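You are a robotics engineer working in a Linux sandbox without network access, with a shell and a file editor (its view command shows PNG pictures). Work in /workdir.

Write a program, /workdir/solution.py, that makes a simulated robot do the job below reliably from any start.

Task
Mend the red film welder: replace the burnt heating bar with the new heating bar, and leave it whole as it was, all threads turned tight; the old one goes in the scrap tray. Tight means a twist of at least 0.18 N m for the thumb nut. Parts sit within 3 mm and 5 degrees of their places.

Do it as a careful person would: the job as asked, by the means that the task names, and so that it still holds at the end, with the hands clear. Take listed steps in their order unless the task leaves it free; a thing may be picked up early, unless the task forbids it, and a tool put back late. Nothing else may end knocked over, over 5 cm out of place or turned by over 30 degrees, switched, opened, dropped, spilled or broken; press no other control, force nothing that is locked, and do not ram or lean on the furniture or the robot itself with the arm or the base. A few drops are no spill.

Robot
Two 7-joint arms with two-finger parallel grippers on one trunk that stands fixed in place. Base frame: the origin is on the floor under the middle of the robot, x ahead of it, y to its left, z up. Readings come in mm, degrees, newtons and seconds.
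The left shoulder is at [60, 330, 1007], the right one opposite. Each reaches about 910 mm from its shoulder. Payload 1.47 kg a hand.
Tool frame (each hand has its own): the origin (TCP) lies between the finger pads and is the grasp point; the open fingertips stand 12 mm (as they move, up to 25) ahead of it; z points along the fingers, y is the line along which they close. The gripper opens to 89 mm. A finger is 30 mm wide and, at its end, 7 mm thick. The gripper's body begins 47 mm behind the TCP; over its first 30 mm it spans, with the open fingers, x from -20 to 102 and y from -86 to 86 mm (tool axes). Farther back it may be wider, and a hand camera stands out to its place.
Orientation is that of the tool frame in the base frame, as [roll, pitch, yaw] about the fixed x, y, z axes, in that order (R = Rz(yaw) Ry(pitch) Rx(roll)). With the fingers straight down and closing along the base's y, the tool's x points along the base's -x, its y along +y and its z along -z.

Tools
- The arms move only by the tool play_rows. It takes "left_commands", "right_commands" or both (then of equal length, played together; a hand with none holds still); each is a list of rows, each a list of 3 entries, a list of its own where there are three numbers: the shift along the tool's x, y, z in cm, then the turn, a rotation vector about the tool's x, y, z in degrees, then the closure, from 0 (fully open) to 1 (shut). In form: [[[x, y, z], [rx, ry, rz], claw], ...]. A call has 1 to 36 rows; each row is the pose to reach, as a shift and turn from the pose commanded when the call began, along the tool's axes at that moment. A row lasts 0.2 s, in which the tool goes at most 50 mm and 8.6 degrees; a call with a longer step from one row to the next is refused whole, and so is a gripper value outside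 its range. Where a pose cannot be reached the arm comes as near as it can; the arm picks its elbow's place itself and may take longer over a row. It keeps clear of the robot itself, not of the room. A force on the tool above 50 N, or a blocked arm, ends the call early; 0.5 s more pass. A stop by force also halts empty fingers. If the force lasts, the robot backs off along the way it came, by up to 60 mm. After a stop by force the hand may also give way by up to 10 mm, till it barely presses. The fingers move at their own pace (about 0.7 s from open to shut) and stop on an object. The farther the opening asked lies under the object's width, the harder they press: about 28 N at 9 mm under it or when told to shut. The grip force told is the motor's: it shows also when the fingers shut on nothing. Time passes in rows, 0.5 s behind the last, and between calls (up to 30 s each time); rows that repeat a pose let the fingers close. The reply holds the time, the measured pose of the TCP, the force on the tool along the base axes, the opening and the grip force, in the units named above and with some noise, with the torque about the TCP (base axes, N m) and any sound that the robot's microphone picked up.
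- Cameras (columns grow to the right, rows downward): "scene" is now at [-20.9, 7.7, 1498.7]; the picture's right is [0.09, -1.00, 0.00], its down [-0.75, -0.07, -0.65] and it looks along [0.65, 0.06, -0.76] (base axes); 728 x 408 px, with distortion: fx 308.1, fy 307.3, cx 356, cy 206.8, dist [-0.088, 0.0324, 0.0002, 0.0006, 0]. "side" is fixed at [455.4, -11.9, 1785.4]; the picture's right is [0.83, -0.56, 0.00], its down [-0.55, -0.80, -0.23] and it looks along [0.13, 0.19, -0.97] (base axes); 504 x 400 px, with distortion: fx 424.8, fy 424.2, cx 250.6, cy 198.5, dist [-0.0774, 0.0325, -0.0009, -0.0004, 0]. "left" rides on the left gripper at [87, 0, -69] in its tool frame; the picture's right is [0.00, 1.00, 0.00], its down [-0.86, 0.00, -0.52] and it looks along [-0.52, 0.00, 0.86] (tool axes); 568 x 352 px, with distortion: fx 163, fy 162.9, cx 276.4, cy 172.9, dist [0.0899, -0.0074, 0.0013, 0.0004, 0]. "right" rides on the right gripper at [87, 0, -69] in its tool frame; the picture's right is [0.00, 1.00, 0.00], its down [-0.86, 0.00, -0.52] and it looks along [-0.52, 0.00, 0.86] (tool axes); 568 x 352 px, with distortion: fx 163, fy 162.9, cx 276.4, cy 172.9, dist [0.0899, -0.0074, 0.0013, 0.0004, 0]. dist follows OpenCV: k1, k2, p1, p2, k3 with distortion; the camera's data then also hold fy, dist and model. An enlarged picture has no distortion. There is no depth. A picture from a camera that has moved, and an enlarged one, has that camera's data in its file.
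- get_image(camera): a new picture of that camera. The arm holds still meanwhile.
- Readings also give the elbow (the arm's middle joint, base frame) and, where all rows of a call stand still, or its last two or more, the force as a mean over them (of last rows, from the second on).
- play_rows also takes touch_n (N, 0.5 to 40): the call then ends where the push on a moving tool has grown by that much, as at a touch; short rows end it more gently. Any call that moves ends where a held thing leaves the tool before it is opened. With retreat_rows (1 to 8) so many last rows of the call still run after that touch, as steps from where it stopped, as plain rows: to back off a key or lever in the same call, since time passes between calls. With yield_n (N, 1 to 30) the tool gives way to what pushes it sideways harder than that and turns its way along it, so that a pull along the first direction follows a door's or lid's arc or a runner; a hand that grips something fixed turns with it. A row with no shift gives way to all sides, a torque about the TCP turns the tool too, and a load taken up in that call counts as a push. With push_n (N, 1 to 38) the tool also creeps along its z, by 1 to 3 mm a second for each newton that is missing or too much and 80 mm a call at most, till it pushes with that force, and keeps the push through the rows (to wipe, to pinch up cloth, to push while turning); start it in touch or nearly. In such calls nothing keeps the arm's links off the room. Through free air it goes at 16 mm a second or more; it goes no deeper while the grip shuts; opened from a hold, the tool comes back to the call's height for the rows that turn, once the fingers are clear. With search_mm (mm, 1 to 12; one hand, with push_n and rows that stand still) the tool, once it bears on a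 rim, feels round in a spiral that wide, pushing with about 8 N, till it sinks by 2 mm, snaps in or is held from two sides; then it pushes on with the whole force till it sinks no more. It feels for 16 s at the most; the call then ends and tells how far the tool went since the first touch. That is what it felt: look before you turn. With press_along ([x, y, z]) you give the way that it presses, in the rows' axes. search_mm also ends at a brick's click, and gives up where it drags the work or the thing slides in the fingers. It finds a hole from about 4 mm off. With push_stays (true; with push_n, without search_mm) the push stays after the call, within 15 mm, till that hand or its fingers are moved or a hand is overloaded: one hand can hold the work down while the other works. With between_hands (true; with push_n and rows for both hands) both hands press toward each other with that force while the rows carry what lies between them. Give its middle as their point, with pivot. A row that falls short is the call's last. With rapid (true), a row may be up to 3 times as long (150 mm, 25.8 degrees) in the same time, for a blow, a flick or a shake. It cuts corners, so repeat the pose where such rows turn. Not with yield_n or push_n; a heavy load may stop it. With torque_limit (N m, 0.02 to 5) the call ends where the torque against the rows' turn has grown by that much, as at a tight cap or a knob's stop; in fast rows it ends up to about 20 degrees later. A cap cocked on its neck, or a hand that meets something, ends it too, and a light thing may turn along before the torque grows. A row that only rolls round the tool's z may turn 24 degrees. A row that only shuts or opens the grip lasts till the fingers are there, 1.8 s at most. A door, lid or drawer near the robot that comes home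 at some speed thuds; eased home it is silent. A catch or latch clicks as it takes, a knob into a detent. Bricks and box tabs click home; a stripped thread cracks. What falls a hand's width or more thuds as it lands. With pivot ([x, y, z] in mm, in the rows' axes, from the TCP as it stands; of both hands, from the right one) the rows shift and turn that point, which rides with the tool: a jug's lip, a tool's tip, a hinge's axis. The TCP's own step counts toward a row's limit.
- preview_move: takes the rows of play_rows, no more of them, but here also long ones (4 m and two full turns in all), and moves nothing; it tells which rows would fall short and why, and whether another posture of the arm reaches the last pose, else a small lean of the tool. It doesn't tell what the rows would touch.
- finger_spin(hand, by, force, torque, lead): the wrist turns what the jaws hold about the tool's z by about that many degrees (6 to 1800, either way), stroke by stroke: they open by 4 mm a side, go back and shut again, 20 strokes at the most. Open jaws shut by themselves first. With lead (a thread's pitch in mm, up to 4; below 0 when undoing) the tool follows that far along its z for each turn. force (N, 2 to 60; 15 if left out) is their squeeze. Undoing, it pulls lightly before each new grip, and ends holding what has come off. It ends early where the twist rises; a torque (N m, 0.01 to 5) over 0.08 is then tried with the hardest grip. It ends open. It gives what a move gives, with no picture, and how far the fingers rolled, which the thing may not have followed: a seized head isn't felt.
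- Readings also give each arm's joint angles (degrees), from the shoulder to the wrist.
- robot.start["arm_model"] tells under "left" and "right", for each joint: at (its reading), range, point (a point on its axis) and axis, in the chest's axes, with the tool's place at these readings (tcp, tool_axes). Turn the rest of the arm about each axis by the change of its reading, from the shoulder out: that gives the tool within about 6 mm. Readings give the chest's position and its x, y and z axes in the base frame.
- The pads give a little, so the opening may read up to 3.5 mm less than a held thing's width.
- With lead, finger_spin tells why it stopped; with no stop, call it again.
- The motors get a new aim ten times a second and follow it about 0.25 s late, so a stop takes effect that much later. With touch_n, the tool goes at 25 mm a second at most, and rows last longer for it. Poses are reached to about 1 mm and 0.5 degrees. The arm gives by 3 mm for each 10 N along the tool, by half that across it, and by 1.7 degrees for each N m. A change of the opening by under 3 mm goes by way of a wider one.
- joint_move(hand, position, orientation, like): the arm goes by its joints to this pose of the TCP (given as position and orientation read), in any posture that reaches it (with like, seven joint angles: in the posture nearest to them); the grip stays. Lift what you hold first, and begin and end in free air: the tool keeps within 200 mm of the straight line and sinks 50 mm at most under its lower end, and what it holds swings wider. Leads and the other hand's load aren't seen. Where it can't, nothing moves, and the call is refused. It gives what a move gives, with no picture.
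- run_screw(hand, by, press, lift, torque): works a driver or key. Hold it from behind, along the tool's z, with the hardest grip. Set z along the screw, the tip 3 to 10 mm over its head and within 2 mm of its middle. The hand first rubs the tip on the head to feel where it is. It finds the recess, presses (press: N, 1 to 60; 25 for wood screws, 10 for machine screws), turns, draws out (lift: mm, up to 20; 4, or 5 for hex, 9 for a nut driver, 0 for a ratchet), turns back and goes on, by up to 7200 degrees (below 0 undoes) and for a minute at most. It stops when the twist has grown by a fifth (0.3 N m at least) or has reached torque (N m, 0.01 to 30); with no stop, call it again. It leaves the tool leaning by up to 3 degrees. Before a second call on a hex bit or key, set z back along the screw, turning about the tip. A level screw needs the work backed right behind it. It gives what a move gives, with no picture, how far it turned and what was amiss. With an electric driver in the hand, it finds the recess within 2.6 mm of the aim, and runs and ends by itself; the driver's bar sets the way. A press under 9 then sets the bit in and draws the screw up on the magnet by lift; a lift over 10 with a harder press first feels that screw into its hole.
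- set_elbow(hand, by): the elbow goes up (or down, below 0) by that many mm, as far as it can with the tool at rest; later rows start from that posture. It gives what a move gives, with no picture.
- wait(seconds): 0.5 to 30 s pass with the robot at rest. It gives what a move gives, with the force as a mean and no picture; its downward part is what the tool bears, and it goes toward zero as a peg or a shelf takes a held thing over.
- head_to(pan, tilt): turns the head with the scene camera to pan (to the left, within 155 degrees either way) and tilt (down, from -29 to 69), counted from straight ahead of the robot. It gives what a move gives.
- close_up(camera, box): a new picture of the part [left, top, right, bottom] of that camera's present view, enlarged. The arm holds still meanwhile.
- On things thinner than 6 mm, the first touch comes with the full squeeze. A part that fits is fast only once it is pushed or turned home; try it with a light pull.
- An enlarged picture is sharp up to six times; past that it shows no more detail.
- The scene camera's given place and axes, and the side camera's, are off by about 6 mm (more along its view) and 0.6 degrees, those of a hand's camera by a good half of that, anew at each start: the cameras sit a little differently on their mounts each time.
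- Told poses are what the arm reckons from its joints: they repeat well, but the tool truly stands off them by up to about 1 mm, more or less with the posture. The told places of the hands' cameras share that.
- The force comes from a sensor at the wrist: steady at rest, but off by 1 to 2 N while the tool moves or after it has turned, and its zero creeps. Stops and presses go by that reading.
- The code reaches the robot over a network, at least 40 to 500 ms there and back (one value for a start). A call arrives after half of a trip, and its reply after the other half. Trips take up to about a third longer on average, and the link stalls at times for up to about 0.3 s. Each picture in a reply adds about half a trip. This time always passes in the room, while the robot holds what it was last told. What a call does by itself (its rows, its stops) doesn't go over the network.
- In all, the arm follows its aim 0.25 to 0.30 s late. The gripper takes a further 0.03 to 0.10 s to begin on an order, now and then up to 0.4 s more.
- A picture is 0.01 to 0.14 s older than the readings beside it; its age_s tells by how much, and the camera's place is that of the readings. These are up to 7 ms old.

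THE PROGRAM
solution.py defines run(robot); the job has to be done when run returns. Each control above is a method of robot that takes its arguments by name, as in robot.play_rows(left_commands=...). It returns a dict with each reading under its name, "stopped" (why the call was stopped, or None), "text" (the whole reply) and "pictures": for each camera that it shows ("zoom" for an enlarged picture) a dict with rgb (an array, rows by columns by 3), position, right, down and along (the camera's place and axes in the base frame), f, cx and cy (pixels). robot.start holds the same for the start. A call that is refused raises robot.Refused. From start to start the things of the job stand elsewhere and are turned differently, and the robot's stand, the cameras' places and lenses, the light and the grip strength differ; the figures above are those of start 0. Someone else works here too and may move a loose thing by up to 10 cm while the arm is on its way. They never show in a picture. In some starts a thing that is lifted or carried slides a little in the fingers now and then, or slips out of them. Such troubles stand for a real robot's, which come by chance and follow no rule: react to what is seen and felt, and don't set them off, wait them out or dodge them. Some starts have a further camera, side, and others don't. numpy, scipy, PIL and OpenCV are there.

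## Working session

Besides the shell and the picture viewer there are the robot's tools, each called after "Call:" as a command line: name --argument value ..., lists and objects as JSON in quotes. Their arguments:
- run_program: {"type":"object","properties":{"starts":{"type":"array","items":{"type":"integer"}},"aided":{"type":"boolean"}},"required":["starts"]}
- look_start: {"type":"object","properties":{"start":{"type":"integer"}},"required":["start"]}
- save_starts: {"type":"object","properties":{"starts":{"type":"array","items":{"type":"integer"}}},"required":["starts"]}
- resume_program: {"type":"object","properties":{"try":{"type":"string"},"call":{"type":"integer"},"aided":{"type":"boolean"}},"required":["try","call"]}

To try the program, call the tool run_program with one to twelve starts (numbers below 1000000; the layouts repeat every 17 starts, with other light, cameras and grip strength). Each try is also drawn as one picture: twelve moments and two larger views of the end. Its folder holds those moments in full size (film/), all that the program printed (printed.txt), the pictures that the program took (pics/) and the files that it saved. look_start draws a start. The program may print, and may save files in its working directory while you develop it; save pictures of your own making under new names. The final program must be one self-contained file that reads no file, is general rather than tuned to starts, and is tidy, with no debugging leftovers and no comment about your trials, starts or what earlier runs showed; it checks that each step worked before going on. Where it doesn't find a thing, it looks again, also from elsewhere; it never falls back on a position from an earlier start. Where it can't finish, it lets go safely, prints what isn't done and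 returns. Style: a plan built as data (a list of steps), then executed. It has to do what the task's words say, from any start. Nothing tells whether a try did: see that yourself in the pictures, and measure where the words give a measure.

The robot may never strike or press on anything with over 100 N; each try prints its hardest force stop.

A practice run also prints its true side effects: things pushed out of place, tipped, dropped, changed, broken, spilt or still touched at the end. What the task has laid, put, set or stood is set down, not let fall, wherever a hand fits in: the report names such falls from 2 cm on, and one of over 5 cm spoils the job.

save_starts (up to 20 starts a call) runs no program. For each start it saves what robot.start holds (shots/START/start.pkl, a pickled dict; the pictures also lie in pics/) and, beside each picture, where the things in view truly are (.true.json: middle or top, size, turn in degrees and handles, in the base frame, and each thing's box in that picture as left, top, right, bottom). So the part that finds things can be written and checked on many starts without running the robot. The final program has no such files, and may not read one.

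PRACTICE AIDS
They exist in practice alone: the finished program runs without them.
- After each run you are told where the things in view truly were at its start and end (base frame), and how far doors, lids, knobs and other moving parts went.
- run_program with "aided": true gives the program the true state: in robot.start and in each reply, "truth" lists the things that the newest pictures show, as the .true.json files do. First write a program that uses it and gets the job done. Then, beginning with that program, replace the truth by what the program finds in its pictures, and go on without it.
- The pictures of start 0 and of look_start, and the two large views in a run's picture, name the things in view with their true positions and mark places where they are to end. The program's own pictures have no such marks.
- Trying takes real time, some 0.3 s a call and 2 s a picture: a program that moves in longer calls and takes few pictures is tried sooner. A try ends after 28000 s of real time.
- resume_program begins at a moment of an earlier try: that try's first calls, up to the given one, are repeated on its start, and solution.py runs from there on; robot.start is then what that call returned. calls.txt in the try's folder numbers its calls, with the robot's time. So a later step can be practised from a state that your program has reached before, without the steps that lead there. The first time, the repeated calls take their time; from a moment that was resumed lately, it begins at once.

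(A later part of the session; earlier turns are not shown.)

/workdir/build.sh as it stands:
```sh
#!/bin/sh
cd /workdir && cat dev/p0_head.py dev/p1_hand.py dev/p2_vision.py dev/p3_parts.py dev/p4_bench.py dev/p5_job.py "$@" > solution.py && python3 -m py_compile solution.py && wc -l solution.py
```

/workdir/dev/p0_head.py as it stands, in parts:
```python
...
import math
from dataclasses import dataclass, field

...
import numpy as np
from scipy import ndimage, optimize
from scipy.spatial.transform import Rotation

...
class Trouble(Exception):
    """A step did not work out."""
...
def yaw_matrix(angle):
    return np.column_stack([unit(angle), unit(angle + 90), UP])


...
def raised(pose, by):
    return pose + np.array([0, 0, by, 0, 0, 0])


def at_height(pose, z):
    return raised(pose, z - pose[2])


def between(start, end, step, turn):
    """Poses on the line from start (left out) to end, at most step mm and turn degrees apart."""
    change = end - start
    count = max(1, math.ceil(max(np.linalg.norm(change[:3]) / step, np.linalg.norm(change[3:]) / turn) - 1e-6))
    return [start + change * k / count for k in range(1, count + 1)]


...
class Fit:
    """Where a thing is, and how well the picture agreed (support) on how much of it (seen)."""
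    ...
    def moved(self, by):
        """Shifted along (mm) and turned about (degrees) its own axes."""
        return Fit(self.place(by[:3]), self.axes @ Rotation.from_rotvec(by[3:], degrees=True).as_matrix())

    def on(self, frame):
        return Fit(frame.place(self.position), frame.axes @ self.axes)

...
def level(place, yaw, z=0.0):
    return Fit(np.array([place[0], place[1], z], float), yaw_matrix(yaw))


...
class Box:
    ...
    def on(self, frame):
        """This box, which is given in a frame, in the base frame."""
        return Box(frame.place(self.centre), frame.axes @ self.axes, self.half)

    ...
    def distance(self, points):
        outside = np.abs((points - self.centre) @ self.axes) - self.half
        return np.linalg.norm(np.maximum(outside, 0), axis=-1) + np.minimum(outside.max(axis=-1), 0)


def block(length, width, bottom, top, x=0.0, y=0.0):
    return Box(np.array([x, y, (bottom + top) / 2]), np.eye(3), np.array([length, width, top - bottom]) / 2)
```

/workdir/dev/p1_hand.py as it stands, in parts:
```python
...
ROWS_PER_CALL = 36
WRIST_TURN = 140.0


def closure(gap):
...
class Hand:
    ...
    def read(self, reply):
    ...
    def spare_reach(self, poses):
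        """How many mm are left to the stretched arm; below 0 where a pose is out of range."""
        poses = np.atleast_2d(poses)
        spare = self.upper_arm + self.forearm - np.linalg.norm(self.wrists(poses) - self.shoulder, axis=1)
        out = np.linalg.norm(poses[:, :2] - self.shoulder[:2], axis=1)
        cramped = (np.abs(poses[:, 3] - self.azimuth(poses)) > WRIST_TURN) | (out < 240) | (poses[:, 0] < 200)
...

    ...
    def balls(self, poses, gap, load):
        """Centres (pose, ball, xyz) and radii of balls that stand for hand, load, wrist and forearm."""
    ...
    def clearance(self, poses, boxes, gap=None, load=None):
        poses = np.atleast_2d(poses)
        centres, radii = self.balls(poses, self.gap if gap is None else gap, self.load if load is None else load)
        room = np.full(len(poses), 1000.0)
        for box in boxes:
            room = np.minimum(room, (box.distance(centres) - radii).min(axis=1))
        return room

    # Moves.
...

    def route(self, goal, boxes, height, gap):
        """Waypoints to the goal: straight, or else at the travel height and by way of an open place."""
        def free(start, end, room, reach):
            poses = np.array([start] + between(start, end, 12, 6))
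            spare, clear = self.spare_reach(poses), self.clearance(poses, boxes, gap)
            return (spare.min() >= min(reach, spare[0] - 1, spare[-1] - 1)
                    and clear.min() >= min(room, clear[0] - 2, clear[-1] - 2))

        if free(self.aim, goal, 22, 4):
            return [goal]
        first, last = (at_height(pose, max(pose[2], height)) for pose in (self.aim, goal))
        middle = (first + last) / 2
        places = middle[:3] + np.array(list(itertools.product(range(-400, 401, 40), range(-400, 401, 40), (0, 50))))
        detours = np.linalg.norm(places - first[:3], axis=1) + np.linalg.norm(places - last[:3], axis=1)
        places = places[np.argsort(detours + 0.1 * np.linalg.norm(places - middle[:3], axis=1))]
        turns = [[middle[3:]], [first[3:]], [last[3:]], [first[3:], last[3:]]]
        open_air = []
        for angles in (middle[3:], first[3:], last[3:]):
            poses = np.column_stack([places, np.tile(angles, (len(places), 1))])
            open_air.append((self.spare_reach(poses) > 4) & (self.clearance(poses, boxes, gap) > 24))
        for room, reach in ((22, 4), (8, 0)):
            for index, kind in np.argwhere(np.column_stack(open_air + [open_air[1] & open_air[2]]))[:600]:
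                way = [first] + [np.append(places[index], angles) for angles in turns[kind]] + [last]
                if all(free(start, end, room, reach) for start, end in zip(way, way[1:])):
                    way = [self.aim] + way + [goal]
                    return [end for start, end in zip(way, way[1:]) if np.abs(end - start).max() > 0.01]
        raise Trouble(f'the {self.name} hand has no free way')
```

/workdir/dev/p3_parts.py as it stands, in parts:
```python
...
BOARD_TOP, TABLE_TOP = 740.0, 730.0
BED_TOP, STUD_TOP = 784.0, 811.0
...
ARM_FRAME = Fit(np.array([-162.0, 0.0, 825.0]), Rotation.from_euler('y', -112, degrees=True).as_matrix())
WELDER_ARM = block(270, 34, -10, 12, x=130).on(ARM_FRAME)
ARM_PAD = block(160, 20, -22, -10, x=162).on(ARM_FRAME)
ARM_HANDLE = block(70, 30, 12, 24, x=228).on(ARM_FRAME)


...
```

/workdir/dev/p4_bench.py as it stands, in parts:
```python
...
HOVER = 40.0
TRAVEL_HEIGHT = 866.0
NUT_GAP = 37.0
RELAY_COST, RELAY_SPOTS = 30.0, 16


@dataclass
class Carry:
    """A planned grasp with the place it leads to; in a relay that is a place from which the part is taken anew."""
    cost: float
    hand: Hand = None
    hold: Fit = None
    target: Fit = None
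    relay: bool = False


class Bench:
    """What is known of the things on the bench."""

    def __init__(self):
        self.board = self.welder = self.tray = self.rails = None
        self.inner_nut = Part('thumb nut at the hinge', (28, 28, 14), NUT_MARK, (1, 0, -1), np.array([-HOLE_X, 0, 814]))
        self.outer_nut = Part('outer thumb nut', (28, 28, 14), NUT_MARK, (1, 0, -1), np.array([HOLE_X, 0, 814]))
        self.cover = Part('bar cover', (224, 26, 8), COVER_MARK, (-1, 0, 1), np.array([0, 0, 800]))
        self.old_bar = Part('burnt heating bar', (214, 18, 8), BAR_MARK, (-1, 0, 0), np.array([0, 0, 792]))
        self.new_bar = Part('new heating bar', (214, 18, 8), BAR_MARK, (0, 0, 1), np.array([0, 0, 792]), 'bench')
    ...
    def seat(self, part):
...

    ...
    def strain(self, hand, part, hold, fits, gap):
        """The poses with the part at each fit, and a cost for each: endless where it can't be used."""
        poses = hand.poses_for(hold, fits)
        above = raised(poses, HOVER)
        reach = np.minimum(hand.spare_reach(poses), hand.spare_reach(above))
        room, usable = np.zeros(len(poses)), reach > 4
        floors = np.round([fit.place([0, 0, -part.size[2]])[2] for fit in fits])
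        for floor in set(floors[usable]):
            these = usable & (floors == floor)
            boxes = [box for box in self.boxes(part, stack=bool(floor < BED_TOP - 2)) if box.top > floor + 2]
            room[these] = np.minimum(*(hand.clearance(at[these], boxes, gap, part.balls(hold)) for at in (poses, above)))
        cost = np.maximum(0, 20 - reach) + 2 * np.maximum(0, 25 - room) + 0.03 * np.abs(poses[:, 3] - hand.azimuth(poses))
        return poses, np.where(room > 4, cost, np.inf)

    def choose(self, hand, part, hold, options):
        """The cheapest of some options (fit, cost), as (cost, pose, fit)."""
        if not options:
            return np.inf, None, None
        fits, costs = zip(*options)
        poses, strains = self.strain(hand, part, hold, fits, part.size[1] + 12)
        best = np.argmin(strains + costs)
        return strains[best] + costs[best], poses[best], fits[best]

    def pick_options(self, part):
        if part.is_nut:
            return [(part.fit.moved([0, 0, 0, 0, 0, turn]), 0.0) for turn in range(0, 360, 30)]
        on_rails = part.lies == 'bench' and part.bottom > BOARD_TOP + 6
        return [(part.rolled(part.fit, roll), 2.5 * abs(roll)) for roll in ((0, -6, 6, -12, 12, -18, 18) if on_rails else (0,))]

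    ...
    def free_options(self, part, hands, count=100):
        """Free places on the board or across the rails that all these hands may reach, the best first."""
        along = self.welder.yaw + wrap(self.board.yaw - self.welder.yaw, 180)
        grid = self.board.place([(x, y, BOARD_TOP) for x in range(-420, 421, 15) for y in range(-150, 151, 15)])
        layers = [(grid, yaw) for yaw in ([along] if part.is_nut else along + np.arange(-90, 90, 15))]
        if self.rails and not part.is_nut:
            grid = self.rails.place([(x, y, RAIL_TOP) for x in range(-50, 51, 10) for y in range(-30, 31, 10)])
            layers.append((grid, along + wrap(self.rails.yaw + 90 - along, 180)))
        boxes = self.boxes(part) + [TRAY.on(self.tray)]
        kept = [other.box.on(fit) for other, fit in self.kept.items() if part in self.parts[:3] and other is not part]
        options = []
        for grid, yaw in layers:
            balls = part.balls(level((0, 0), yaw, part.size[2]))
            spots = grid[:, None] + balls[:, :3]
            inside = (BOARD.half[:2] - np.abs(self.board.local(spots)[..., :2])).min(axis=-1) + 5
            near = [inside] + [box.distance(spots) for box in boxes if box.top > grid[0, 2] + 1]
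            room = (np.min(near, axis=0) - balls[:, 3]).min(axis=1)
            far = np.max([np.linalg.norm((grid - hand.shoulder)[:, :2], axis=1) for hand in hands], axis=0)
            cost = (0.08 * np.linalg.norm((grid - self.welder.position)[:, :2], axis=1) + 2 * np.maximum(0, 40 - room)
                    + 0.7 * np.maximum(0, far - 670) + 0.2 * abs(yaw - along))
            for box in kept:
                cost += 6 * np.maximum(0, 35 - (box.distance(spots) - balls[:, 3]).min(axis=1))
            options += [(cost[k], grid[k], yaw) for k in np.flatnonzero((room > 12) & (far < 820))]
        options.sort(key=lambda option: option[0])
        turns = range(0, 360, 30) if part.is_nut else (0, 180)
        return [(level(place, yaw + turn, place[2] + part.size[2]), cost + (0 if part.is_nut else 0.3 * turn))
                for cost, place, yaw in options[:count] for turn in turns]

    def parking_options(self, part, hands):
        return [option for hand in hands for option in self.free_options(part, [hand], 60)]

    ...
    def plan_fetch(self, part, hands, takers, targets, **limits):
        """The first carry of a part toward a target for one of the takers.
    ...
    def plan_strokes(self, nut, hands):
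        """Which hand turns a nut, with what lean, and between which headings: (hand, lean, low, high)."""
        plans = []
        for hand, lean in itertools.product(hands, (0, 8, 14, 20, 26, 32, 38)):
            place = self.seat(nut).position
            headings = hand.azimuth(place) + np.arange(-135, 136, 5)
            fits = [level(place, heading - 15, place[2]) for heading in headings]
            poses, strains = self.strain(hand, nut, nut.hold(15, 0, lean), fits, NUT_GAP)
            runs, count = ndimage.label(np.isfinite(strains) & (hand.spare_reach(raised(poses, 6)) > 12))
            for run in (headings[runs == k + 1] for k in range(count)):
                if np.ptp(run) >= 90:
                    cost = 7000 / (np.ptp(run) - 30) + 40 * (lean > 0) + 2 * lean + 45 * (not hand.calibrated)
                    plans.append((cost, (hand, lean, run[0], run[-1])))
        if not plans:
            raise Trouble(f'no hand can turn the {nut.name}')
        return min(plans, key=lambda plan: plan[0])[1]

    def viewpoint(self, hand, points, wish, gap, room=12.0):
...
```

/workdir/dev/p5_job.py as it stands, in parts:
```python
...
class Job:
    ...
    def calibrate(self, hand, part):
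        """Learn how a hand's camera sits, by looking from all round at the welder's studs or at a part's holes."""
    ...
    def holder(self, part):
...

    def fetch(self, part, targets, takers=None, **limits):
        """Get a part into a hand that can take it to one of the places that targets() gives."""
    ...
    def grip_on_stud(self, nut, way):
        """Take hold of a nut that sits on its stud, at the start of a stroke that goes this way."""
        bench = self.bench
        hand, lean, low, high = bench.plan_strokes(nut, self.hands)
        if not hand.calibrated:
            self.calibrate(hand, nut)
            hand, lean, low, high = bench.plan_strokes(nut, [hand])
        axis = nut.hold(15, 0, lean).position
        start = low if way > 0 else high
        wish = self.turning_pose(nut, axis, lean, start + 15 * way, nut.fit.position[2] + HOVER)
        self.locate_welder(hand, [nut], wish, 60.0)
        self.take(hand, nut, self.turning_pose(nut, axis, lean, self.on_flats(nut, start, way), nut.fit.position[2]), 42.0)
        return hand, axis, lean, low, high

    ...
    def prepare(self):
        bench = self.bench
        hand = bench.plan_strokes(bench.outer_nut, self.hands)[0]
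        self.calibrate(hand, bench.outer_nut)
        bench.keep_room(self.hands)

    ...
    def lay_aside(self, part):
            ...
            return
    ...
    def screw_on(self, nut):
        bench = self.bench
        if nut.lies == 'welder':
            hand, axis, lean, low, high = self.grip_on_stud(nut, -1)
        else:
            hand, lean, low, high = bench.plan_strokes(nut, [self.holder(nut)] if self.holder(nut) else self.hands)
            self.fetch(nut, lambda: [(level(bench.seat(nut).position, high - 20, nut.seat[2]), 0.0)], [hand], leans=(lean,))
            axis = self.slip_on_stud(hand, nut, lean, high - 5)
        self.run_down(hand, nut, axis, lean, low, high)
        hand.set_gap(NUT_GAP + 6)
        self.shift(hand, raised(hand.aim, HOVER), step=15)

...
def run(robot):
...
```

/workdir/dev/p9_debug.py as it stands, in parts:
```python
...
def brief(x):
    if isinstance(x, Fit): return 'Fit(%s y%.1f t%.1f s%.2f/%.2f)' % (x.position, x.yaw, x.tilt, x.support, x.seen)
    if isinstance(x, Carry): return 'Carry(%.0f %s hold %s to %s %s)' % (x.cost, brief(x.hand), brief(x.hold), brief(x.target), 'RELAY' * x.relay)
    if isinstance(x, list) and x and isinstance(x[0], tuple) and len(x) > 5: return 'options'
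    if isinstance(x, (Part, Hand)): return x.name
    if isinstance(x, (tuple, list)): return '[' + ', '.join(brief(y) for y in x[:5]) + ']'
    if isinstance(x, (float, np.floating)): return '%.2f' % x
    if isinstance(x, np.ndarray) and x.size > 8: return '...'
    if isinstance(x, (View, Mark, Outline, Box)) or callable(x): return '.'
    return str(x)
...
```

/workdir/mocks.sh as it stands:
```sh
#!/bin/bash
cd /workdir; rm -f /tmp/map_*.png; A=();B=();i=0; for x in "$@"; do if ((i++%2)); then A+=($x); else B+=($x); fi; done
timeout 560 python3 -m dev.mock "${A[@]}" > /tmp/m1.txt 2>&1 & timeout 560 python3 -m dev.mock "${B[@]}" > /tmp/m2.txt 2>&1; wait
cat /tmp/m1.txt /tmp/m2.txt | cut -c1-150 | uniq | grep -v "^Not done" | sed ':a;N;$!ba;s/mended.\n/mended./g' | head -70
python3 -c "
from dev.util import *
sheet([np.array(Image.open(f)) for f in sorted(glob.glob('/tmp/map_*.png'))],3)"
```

View /workdir/start0/pics/000_scene.png

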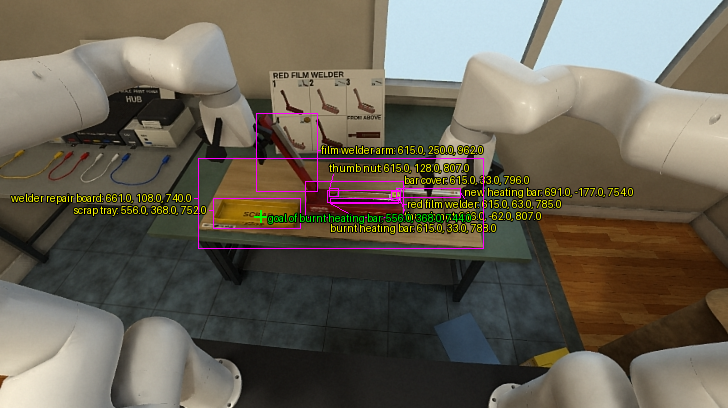

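```bash
cd /workdir; python3 - <<'E'
import re
p=open('dev/p1_hand.py').read()
i=p.index('    def route(self, goal, boxes, height, gap):')
p=p[:i]+'''    def route(self, goal, boxes, height, gap):
        """Waypoints to the goal: straight, or else at the travel height and round whatever stands up that high."""
        def free(start, end):
            poses = np.array([start] + between(start, end, 12, 6))
            spare, clear = self.spare_reach(poses), self.clearance(poses, boxes, gap)
            return spare.min() >= min(4, spare[0] - 1, spare[-1] - 1) and clear.min() >= min(22, clear[0] - 2, clear[-1] - 2)

        if free(self.aim, goal):
            return [goal]
        first, last = (at_height(pose, max(pose[2], height)) for pose in (self.aim, goal))
        way, rest = [first], [last] if free(first, last) else self.detour(first, last, boxes, gap)
        while rest:
            farthest = next((k for k in range(len(rest) - 1, 0, -1) if free(way[-1], rest[k])), 0)
            way, rest = way + [rest[farthest]], rest[farthest + 1:]
        way = [self.aim] + way + [goal]
        return [end for start, end in zip(way, way[1:]) if np.abs(end - start).max() > 0.01]

    def detour(self, first, last, boxes, gap):
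        """The cheapest chain of poses through a lattice that is laid beside the straight line."""
        line, count = np.array([first] + between(first, last, 20, 10)), 22
        aside = np.moveaxis(np.mgrid[-count:count + 1, -count:count + 1], 0, -1) * 22.0
        lattice = line[:, None, None] + np.pad(aside, ((0, 0), (0, 0), (0, 4)))
        poses, cells = lattice.reshape(-1, 6), np.arange(lattice[..., 0].size).reshape(lattice.shape[:3])
        start, end = cells[0, count, count], cells[-1, count, count]
        spare, room = self.spare_reach(poses), np.zeros(len(poses))
        usable = spare >= min(4, spare[start], spare[end])
        room[usable] = self.clearance(poses[usable], [box for box in boxes if box.top > first[2] - 150], gap)
        usable &= room >= min(12, room[start], room[end])
        padded = np.pad(cells, 1, mode='edge')
        nearby = np.lib.stride_tricks.sliding_window_view(padded, (3, 3, 3)).reshape(-1, 27)
        froms, tos = np.nonzero(usable[:, None] & usable[nearby])
        froms, tos = np.unique(np.column_stack([froms, nearby[froms, tos]]), axis=0).T
        costs = (np.linalg.norm(poses[tos] - poses[froms], axis=1) + 1) * (1 + np.maximum(0, 45 - room[tos]) / 6)
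        graph = sparse.csr_matrix((costs, (froms, tos)), shape=(len(poses), len(poses)))
        came_from, chain = csgraph.dijkstra(graph, indices=start, return_predecessors=True)[1], [end]
        while came_from[chain[0]] != start:
            if came_from[chain[0]] < 0:
                raise Trouble(f'the {self.name} hand has no free way')
            chain.insert(0, came_from[chain[0]])
        return list(poses[chain])
'''
open('dev/p1_hand.py','w').write(p)
p=open('dev/p0_head.py').read()
p=p.replace("from scipy import ndimage, optimize\n","from scipy import ndimage, optimize, sparse\nfrom scipy.sparse import csgraph\n").replace("import dataclass, field","import dataclass")
open('dev/p0_head.py','w').write(p)
p=open('dev/p4_bench.py').read()
p=p.replace('''        above = raised(poses, HOVER)
        reach = np.minimum(hand.spare_reach(poses), hand.spare_reach(above))
''','''        above, high = raised(poses, HOVER), poses.copy()
        high[:, 2] = np.maximum(above[:, 2], TRAVEL_HEIGHT)
        reach = np.min([hand.spare_reach(at) for at in (poses, high)], axis=0)
''')
p=p.replace('''            room[these] = np.minimum(*(hand.clearance(at[these], boxes, gap, part.balls(hold)) for at in (poses, above)))
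''','''            room[these] = np.min([hand.clearance(at[these], boxes, gap, part.balls(hold)) for at in (poses, above, high)], axis=0)
''')
p=p.replace('''            for box in kept:
                cost += 6''','''            cost += 0.8 * np.maximum(0, 110 - UNDER_ARM.on(self.welder).distance(grid))
            for box in kept:
                cost += 6''')
open('dev/p4_bench.py','w').write(p)
p=open('dev/p3_parts.py').read()
p=p.replace('''.on(ARM_FRAME)


STUD''','''.on(ARM_FRAME)
UNDER_ARM = block(130, 40, TABLE_TOP, BED_TOP, x=-215)

STUD''')
open('dev/p3_parts.py','w').write(p)
p=open('dev/p1_hand.py').read()
p=p.replace('''        room = np.full(len(poses), 1000.0)
        for box in boxes:
            room = np.minimum(room, (box.distance(centres) - radii).min(axis=1))
        return room
''','''        room = np.full(len(poses), FAR)
        for box in boxes:
            near = box.distance(centres[:, 0]) < 420
            low = (centres[..., 2] - radii).min(axis=0, initial=np.inf) < box.top + FAR
            if low.any():
                room[near] = np.minimum(room[near], (box.distance(centres[near][:, low]) - radii[low]).min(axis=1))
        return room
''').replace("WRIST_TURN = 140.0\n","WRIST_TURN = 140.0\nFAR = 60.0\n")
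p=p.replace('''            near = box.distance(centres[:, 0]) < 420
''','').replace("room[near] = np.minimum(room[near], (box.distance(centres[near][:, low]) - radii[low]).min(axis=1))","room = np.minimum(room, (box.distance(centres[:, low]) - radii[low]).min(axis=1))")
open('dev/p1_hand.py','w').write(p)
E
./mocks.sh 2 7 10 14 15 16
```

```text
===== 7 The welder is mended.   t=875 cpu 74 relays 3 cal 2 [('l', 0, 205), ('l', 20, 130)]
===== 14 screw on the thumb nut at the hinge: the thumb nut at the hinge is out of reach
screw on the thumb nut at the hinge: the thumb nut at the hinge is out of reach
   t=434 cpu 37 relays 0 cal 2 [('l', 0, 215), ('l', 0, 215)]
===== 16 The welder is mended.   t=872 cpu 43 relays 3 cal 2 [('l', 0, 205), ('l', 20, 140)]
===== 2 The welder is mended.   t=842 cpu 33 relays 0 cal 1 [('l', 0, 215), ('l', 26, 110)]
===== 10 The welder is mended.   t=938 cpu 73 relays 3 cal 2 [('l', 0, 225), ('l', 32, 110)]
===== 15 The welder is mended.   t=828 cpu 46 relays 1 cal 1 [('l', 0, 205), ('l', 8, 130)]
```

View /workdir/v/a.png

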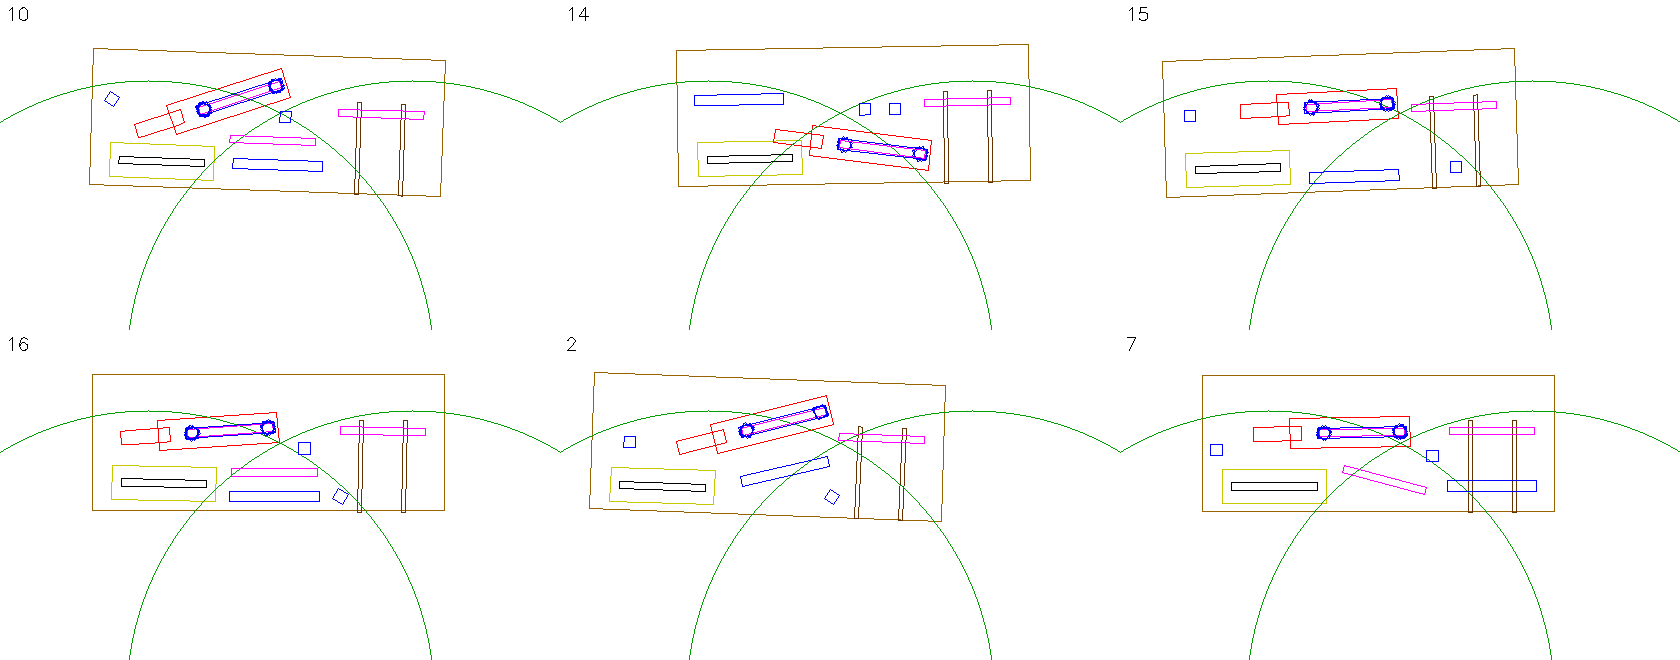

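```bash
cd /workdir; grep -v " c[0-9]" /tmp/mock14.txt | grep -n "plan_strokes\|set_down\|plan_fetch\|screw\|release" | cut -c1-260 | head -40
```

```text
16:    8.4   < plan_strokes [outer thumb nut, [left, right]] -> [right, 0, -121.18, 148.82] 
35:   26.9   < plan_fetch [new heating bar, [left, right], [left, right], [[Fit([ 603. -105.  792.] y-97.0 t0.0 s0.00/0.00), 0.00], [Fit([ 603. -105.  792.] y83.0 t0.0 s0.00/0.00), 150.00]]] -> Carry(5 right hold Fit([ 0.   0.  17.8] y180.0 t0.0 s0.00/0.00) to
36:   26.9   < plan_fetch [burnt heating bar, [left, right], [left, right], options] -> Carry(54 left hold Fit([ 0.   0.  17.8] y0.0 t0.0 s0.00/0.00) to Fit([579. 226. 752.] y-89.0 t0.0 s0.00/0.00) ) cpu 3.0
38:   26.9   > unscrew [outer thumb nut]
40:   26.9       < plan_strokes [outer thumb nut, [left, right]] -> [right, 0, -121.18, 148.82] 
52:  119.4     > set_down [right, ., bench]
61:  130.0       > release [right, bench]
63:  133.2   > unscrew [thumb nut at the hinge]
65:  133.2       < plan_strokes [thumb nut at the hinge, [left, right]] -> [right, 0, -105.07, 49.93] 
77:  263.1     > set_down [right, ., bench]
86:  270.9       > release [right, bench]
89:  274.1     < plan_fetch [bar cover, [left, right], [left, right], options] -> Carry(51 left hold Fit([ 0.   0.  17.8] y0.0 t0.0 s0.00/0.00) to Fit([727.02 253.74 748.  ] y-89.0 t0.0 s0.00/0.00) ) 
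112:  295.1     < plan_fetch [bar cover, [left, right], [left, right], options] -> Carry(36 left hold Fit([ 0.   0.  17.8] y0.0 t0.0 s0.00/0.00) to Fit([727.02 253.74 748.  ] y-89.0 t0.0 s0.00/0.00) ) 
122:  311.0   > set_down [left, ., bench]
132:  322.0     > release [left, bench]
135:  325.2     < plan_fetch [burnt heating bar, [left, right], [left, right], options] -> Carry(39 left hold Fit([ 0.   0.  17.8] y0.0 t0.0 s0.00/0.00) to Fit([579. 226. 752.] y-89.0 t0.0 s0.00/0.00) ) cpu 2.8
148:  344.8   > set_down [left, ., tray]
158:  354.4     > release [left, tray]
161:  357.6     < plan_fetch [new heating bar, [left, right], [left, right], [[Fit([ 603. -105.  792.] y-97.0 t0.0 s0.00/0.00), 0.00], [Fit([ 603. -105.  792.] y83.0 t0.0 s0.00/0.00), 150.00]]] -> Carry(5 right hold Fit([ 0.   0.  17.8] y180.0 t0.0 s0.00/0.00)
194:  391.2   > release [right, welder]
197:  394.4     < plan_fetch [bar cover, [left, right], [left, right], [[Fit([ 603. -105.  800.] y-97.0 t0.0 s0.00/0.00), 0.00], [Fit([ 603. -105.  800.] y83.0 t0.0 s0.00/0.00), 150.00]]] -> Carry(4 left hold Fit([ 0.   0.  17.8] y0.0 t0.0 s0.00/0.00) to Fit([
230:  429.8   > release [left, welder]
231:  433.0 > screw_on [thumb nut at the hinge]
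232:  433.0   < plan_strokes [thumb nut at the hinge, [left, right]] -> [left, 0, -166.56, 48.44] 
234:  433.0     < plan_fetch [thumb nut at the hinge, [left, right], [left], [[Fit([614.58 -10.71 814.  ] y28.4 t0.0 s0.00/0.00), 0.00]]] -> Carry(inf None hold None to None ) 
236:  433.0 ! screw_on the thumb nut at the hinge is out of reach
238:  434.1 > screw_on [thumb nut at the hinge]
239:  434.1   < plan_strokes [thumb nut at the hinge, [left, right]] -> [left, 0, -166.56, 48.44] 
241:  434.1     < plan_fetch [thumb nut at the hinge, [left, right], [left], [[Fit([614.58 -10.71 814.  ] y28.4 t0.0 s0.00/0.00), 0.00]]] -> Carry(inf None hold None to None ) 
243:  434.1 ! screw_on the thumb nut at the hinge is out of reach
245:  434.1 > screw_on [thumb nut at the hinge]
246:  434.1   < plan_strokes [thumb nut at the hinge, [left, right]] -> [left, 0, -166.56, 48.44] 
248:  434.1     < plan_fetch [thumb nut at the hinge, [left, right], [left], [[Fit([614.58 -10.71 814.  ] y28.4 t0.0 s0.00/0.00), 0.00]]] -> Carry(inf None hold None to None ) 
250:  434.1 ! screw_on the thumb nut at the hinge is out of reach
252:  434.1 > screw_on [thumb nut at the hinge]
253:  434.1   < plan_strokes [thumb nut at the hinge, [left, right]] -> [left, 0, -166.56, 48.44] 
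255:  434.1     < plan_fetch [thumb nut at the hinge, [left, right], [left], [[Fit([614.58 -10.71 814.  ] y28.4 t0.0 s0.00/0.00), 0.00]]] -> Carry(inf None hold None to None ) 
257:  434.1 ! screw_on the thumb nut at the hinge is out of reach
```

```bash
cd /workdir; python3 - <<'E'
p=open('dev/p4_bench.py').read()
p=p.replace('''        fits, costs = zip(*options)
        poses, strains''','''        if part.is_nut:
            options = [(Fit(fit.position, fit.axes @ turn), cost) for fit, cost in options for turn in NUT_TURNS]
        fits, costs = zip(*options)
        poses, strains''')
p=p.replace('''        if part.is_nut:
            return [(part.fit.moved([0, 0, 0, 0, 0, turn]), 0.0) for turn in range(0, 360, 30)]
        on_rails = part.lies == 'bench' and part.bottom > BOARD_TOP + 6
''','''        on_rails = part.lies == 'bench' and part.bottom > BOARD_TOP + 6 and not part.is_nut
''')
p=p.replace('''        turns = range(0, 360, 30) if part.is_nut else (0, 180)
        return [(level(place, yaw + turn, place[2] + part.size[2]), cost + (0 if part.is_nut else 0.3 * turn))
                for cost, place, yaw in options[:count] for turn in turns]
''','''        return [(level(place, yaw + turn, place[2] + part.size[2]), cost + 0.3 * turn)
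                for cost, place, yaw in options[:count] for turn in ((0,) if part.is_nut else (0, 180))]
''')
p=p.replace('''        grid = self.board.place([(x, y, BOARD_TOP) for x in range(-420, 421, 15) for y in range(-150, 151, 15)])
''','''        step = 20 if part.is_nut else 15
        grid = self.board.place([(x, y, BOARD_TOP) for x in range(-420, 421, step) for y in range(-150, 151, step)])
''')
p=p.replace("RELAY_COST, RELAY_SPOTS = 30.0, 16\n","RELAY_COST, RELAY_SPOTS = 30.0, 16\nNUT_TURNS = [yaw_matrix(turn) for turn in range(0, 360, 30)]\n")
p=p.replace('''class Bench:
    """What is known''','''@dataclass
class Strokes:
    """How a nut is turned: by which hand, with what lean, and between which headings."""
    cost: float
    hand: Hand
    lean: float
    low: float
    high: float


class Bench:
    """What is known''')
p=p.replace('''        """Which hand turns a nut, with what lean, and between which headings: (hand, lean, low, high)."""
''','''        """The ways to turn a nut on its stud, the best first."""
''').replace("plans.append((cost, (hand, lean, run[0], run[-1])))","plans.append(Strokes(cost, hand, lean, run[0], run[-1]))").replace("        return min(plans, key=lambda plan: plan[0])[1]\n","        return sorted(plans, key=lambda plan: plan.cost)\n")
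open('dev/p4_bench.py','w').write(p)

p=open('dev/p5_job.py').read()
p=p.replace('''        hand, lean, low, high = bench.plan_strokes(nut, self.hands)
        if not hand.calibrated:
            self.calibrate(hand, nut)
            hand, lean, low, high = bench.plan_strokes(nut, [hand])
''','''        plan = bench.plan_strokes(nut, self.hands)[0]
        if not plan.hand.calibrated:
            self.calibrate(plan.hand, nut)
            plan = bench.plan_strokes(nut, [plan.hand])[0]
        hand, lean, low, high = plan.hand, plan.lean, plan.low, plan.high
''')
p=p.replace("hand = bench.plan_strokes(bench.outer_nut, self.hands)[0]\n","hand = bench.plan_strokes(bench.outer_nut, self.hands)[0].hand\n")
p=p.replace('''            hand, lean, low, high = bench.plan_strokes(nut, [self.holder(nut)] if self.holder(nut) else self.hands)
            self.fetch(nut, lambda: [(level(bench.seat(nut).position, high - 20, nut.seat[2]), 0.0)], [hand], leans=(lean,))
''','''            seat = [(bench.seat(nut), 0.0)]
            if self.holder(nut):
                self.lay_aside(nut)
            plan = min(bench.plan_strokes(nut, self.hands)[:5],
                       key=lambda plan: plan.cost + bench.plan_fetch(nut, self.hands, [plan.hand], seat, leans=(plan.lean,)).cost)
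            hand, lean, low, high = plan.hand, plan.lean, plan.low, plan.high
            self.fetch(nut, lambda: seat, [hand], leans=(lean,))
''')
open('dev/p5_job.py','w').write(p)
p=open('dev/p9_debug.py').read()
p=p.replace("    if isinstance(x, list) and x and isinstance(x[0], tuple)","    if isinstance(x, list) and x and isinstance(x[0], Strokes): return '[%s, %d, %.0f, %.0f]' % (x[0].hand.name, x[0].lean, x[0].low, x[0].high)\n    if isinstance(x, list) and x and isinstance(x[0], tuple)")
open('dev/p9_debug.py','w').write(p)
E
./mocks.sh 14 0 1 3 4 5 6 8 9 11 12 13; ./build.sh dev/p9_debug.py
```

```text
===== 0 The welder is mended.   t=672 cpu 26 relays 3 cal 2 [('l', 0, 215), ('l', 0, 270)]
===== 3 take off the thumb nut at the hinge: there is nowhere to set the thumb nut at the hinge down
take off the thumb nut at the hinge: there is nowhere to set the thumb nut at the hinge down
   t=350 cpu 15 relays 1 cal 1 [('l', 20, 140), ('l', 0, 210)]
===== 5 The welder is mended.   t=677 cpu 26 relays 2 cal 2 [('l', 0, 185), ('l', 0, 270)]
===== 8 The welder is mended.   t=691 cpu 43 relays 3 cal 2 [('l', 0, 195), ('l', 0, 270)]
===== 11 The welder is mended.   t=822 cpu 23 relays 0 cal 1 [('l', 0, 200), ('l', 20, 140)]
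===== 13 The welder is mended.   t=638 cpu 29 relays 0 cal 1 [('l', 0, 190), ('l', 0, 270)]
===== 14 The welder is mended.   t=712 cpu 23 relays 0 cal 2 [('l', 0, 215), ('r', 0, 270)]
===== 1 The welder is mended.   t=708 cpu 21 relays 2 cal 2 [('l', 0, 210), ('r', 0, 270)]
===== 4 The welder is mended.   t=705 cpu 56 relays 2 cal 2 [('r', 0, 185), ('r', 0, 270)]
===== 6 The welder is mended.   t=708 cpu 34 relays 3 cal 2 [('l', 0, 185), ('l', 0, 270)]
===== 9 The welder is mended.   t=673 cpu 9 relays 0 cal 1 [('r', 0, 145), ('r', 0, 270)]
===== 12 The welder is mended.   t=660 cpu 19 relays 0 cal 2 [('l', 0, 215), ('r', 0, 270)]
1785 solution.py
```

```bash
cd /workdir; sed -i 's/for option in self.free_options(part, \[hand\], 60)\]/for option in self.free_options(part, [hand], 250 if part.is_nut else 80)]/' dev/p4_bench.py; ./mocks.sh 3 7; ./build.sh dev/p9_debug.py
```

```text
===== 7 The welder is mended.   t=899 cpu 65 relays 3 cal 2 [('l', 0, 205), ('l', 20, 130)]
===== 3 The welder is mended.   t=889 cpu 44 relays 3 cal 2 [('l', 0, 210), ('l', 20, 140)]
1785 solution.py
```

Call:
run_program --starts '[0,9,13]' --aided true

```text
start 0: the program ran to its end; ended at 354 s after 159 calls; force stops 0; side effects: none; picture: runs/013_start0/film.png
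truly, at the start (base frame, mm): red film welder middle [615.0, 63.0, 785.0], turned -90.0 degrees; new heating bar middle [691.0, -177.0, 754.0], turned -90.0 degrees; bar cover middle [615.0, 33.0, 796.0], turned -90.0 degrees; thumb nut middle [615.0, 128.0, 807.0], turned -90.0 degrees; thumb nut middle [616.0, -62.0, 807.0], turned -90.0 degrees; burnt heating bar middle [615.0, 33.0, 788.0], turned -90.0 degrees; scrap tray top [556.0, 368.0, 744.0], turned -90.0 degrees; film welder arm middle [615.0, 250.0, 962.0], turned to 112.0 degrees (shut 0.0, open 112.0); scrap tray middle [556.0, 368.0, 752.0], turned -90.0 degrees; welder repair board middle [661.0, 108.0, 740.0], turned -90.0 degrees
truly, at the end (base frame, mm): red film welder middle [615.0, 63.0, 785.0], turned -90.0 degrees; new heating bar middle [691.0, -177.0, 754.0], turned -90.0 degrees; bar cover middle [615.0, 33.0, 796.0], turned -90.0 degrees; thumb nut middle [525.0, 28.0, 747.0], turned -119.0 degrees; thumb nut middle [704.0, 91.0, 747.0], turned 61.0 degrees; burnt heating bar middle [615.0, 33.0, 788.0], turned -90.0 degrees; scrap tray top [556.0, 368.0, 744.0], turned -90.0 degrees; film welder arm middle [615.0, 251.0, 962.0], turned to 112.0 degrees (shut 0.0, open 112.0); welder repair board middle [661.0, 108.0, 740.0], turned -90.0 degrees; scrap tray middle [556.0, 368.0, 752.0], turned -90.0 degrees
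truly, parts that move: film welder arm turns from 0 (shut) to 112 (open) degrees: 112 at the start, 112 to 112 on the way, 112 at the end
lay the bar cover aside: the studs cannot be made out
lay the bar cover aside: the studs cannot be made out
lay the bar cover aside: the studs cannot be made out
lay the bar cover aside: the studs cannot be made out
Not done: lay the bar cover aside; put the burnt heating bar in the scrap tray; fit the new heating bar; fit the bar cover; screw on the thumb nut at the hinge; screw on the outer thumb nut; take the hands clear
t=354

start 9: the program ran to its end; ended at 61 s after 30 calls; force stops 0; side effects: none; picture: runs/013_start9/film.png
truly, at the start (base frame, mm): red film welder middle [467.0, -360.0, 785.0], turned -136.0 degrees; new heating bar middle [409.0, -613.0, 754.0], turned -133.0 degrees; bar cover middle [445.0, -381.0, 796.0], turned -136.0 degrees; thumb nut middle [514.0, -315.0, 807.0], turned -136.0 degrees; thumb nut middle [377.0, -446.0, 807.0], turned -136.0 degrees; burnt heating bar middle [445.0, -381.0, 788.0], turned -136.0 degrees; scrap tray top [706.0, -370.0, 744.0], turned 48.0 degrees; film welder arm middle [603.0, -230.0, 962.0], turned to 112.0 degrees (shut 0.0, open 112.0); welder repair board middle [579.0, -383.0, 740.0], turned -133.0 degrees
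truly, at the end (base frame, mm): red film welder middle [467.0, -360.0, 785.0], turned -136.0 degrees; new heating bar middle [409.0, -613.0, 754.0], turned -133.0 degrees; bar cover middle [445.0, -381.0, 796.0], turned -136.0 degrees; thumb nut middle [514.0, -315.0, 807.0], turned -136.0 degrees; thumb nut middle [377.0, -446.0, 807.0], turned -136.0 degrees; burnt heating bar middle [445.0, -381.0, 788.0], turned -136.0 degrees; scrap tray top [706.0, -370.0, 744.0], turned 48.0 degrees; film welder arm middle [603.0, -230.0, 962.0], turned to 112.0 degrees (shut 0.0, open 112.0); welder repair board middle [579.0, -383.0, 740.0], turned -133.0 degrees
truly, parts that move: film welder arm turns from 0 (shut) to 112 (open) degrees: 112 at the start, 112 to 112 on the way, 112 at the end
look over the bench: the new heating bar is nowhere to be seen
look over the bench: the new heating bar is nowhere to be seen
look over the bench: the new heating bar is nowhere to be seen
look over the bench: the new heating bar is nowhere to be seen
Not done: look over the bench; look closely at the welder; take off the outer thumb nut; take off the thumb nut at the hinge; lay the bar cover aside; put the burnt heating bar in the scrap tray; fit the new heating bar; fit the bar cover; screw on the thumb nut at the hinge; screw on the outer thumb nut; take the hands clear
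t=52

start 13: the program ran to its end; ended at 180 s after 67 calls; force stops 0; side effects: none; picture: runs/013_start13/film.png
truly, at the start (base frame, mm): red film welder middle [736.0, 215.0, 785.0], turned -96.0 degrees; new heating bar middle [723.0, -97.0, 754.0], turned -90.0 degrees; bar cover middle [733.0, 185.0, 796.0], turned -96.0 degrees; thumb nut middle [744.0, 280.0, 807.0], turned -96.0 degrees; thumb nut middle [723.0, 91.0, 807.0], turned -96.0 degrees; burnt heating bar middle [733.0, 185.0, 788.0], turned -96.0 degrees; scrap tray top [587.0, 447.0, 744.0], turned -90.0 degrees; film welder arm middle [757.0, 402.0, 962.0], turned to 112.0 degrees (shut 0.0, open 112.0); scrap tray middle [587.0, 447.0, 752.0], turned -90.0 degrees; welder repair board middle [693.0, 188.0, 740.0], turned -90.0 degrees
truly, at the end (base frame, mm): red film welder middle [736.0, 215.0, 785.0], turned -96.0 degrees; new heating bar middle [723.0, -97.0, 754.0], turned -90.0 degrees; bar cover middle [733.0, 185.0, 796.0], turned -96.0 degrees; thumb nut middle [744.0, 280.0, 807.0], turned -96.0 degrees; thumb nut middle [723.0, 91.0, 813.0], turned 24.0 degrees; burnt heating bar middle [733.0, 185.0, 788.0], turned -96.0 degrees; scrap tray top [587.0, 447.0, 744.0], turned -90.0 degrees; welder repair board middle [693.0, 188.0, 740.0], turned -90.0 degrees; film welder arm middle [757.0, 402.0, 962.0], turned to 112.0 degrees (shut 0.0, open 112.0); film welder leaflet middle [1000.0, 144.0, 863.0], turned -85.0 degrees; scrap tray middle [587.0, 447.0, 752.0], turned -90.0 degrees
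truly, parts that move: film welder arm turns from 0 (shut) to 112 (open) degrees: 112 at the start, 112 to 112 on the way, 112 at the end
take off the outer thumb nut: the outer thumb nut slipped out of the fingers
take off the outer thumb nut: the outer thumb nut is not to be seen
take off the outer thumb nut: the outer thumb nut is not to be seen
take off the outer thumb nut: the outer thumb nut is not to be seen
Not done: take off the outer thumb nut; take off the thumb nut at the hinge; lay the bar cover aside; put the burnt heating bar in the scrap tray; fit the new heating bar; fit the bar cover; screw on the thumb nut at the hinge; screw on the outer thumb nut; take the hands clear
t=180
```

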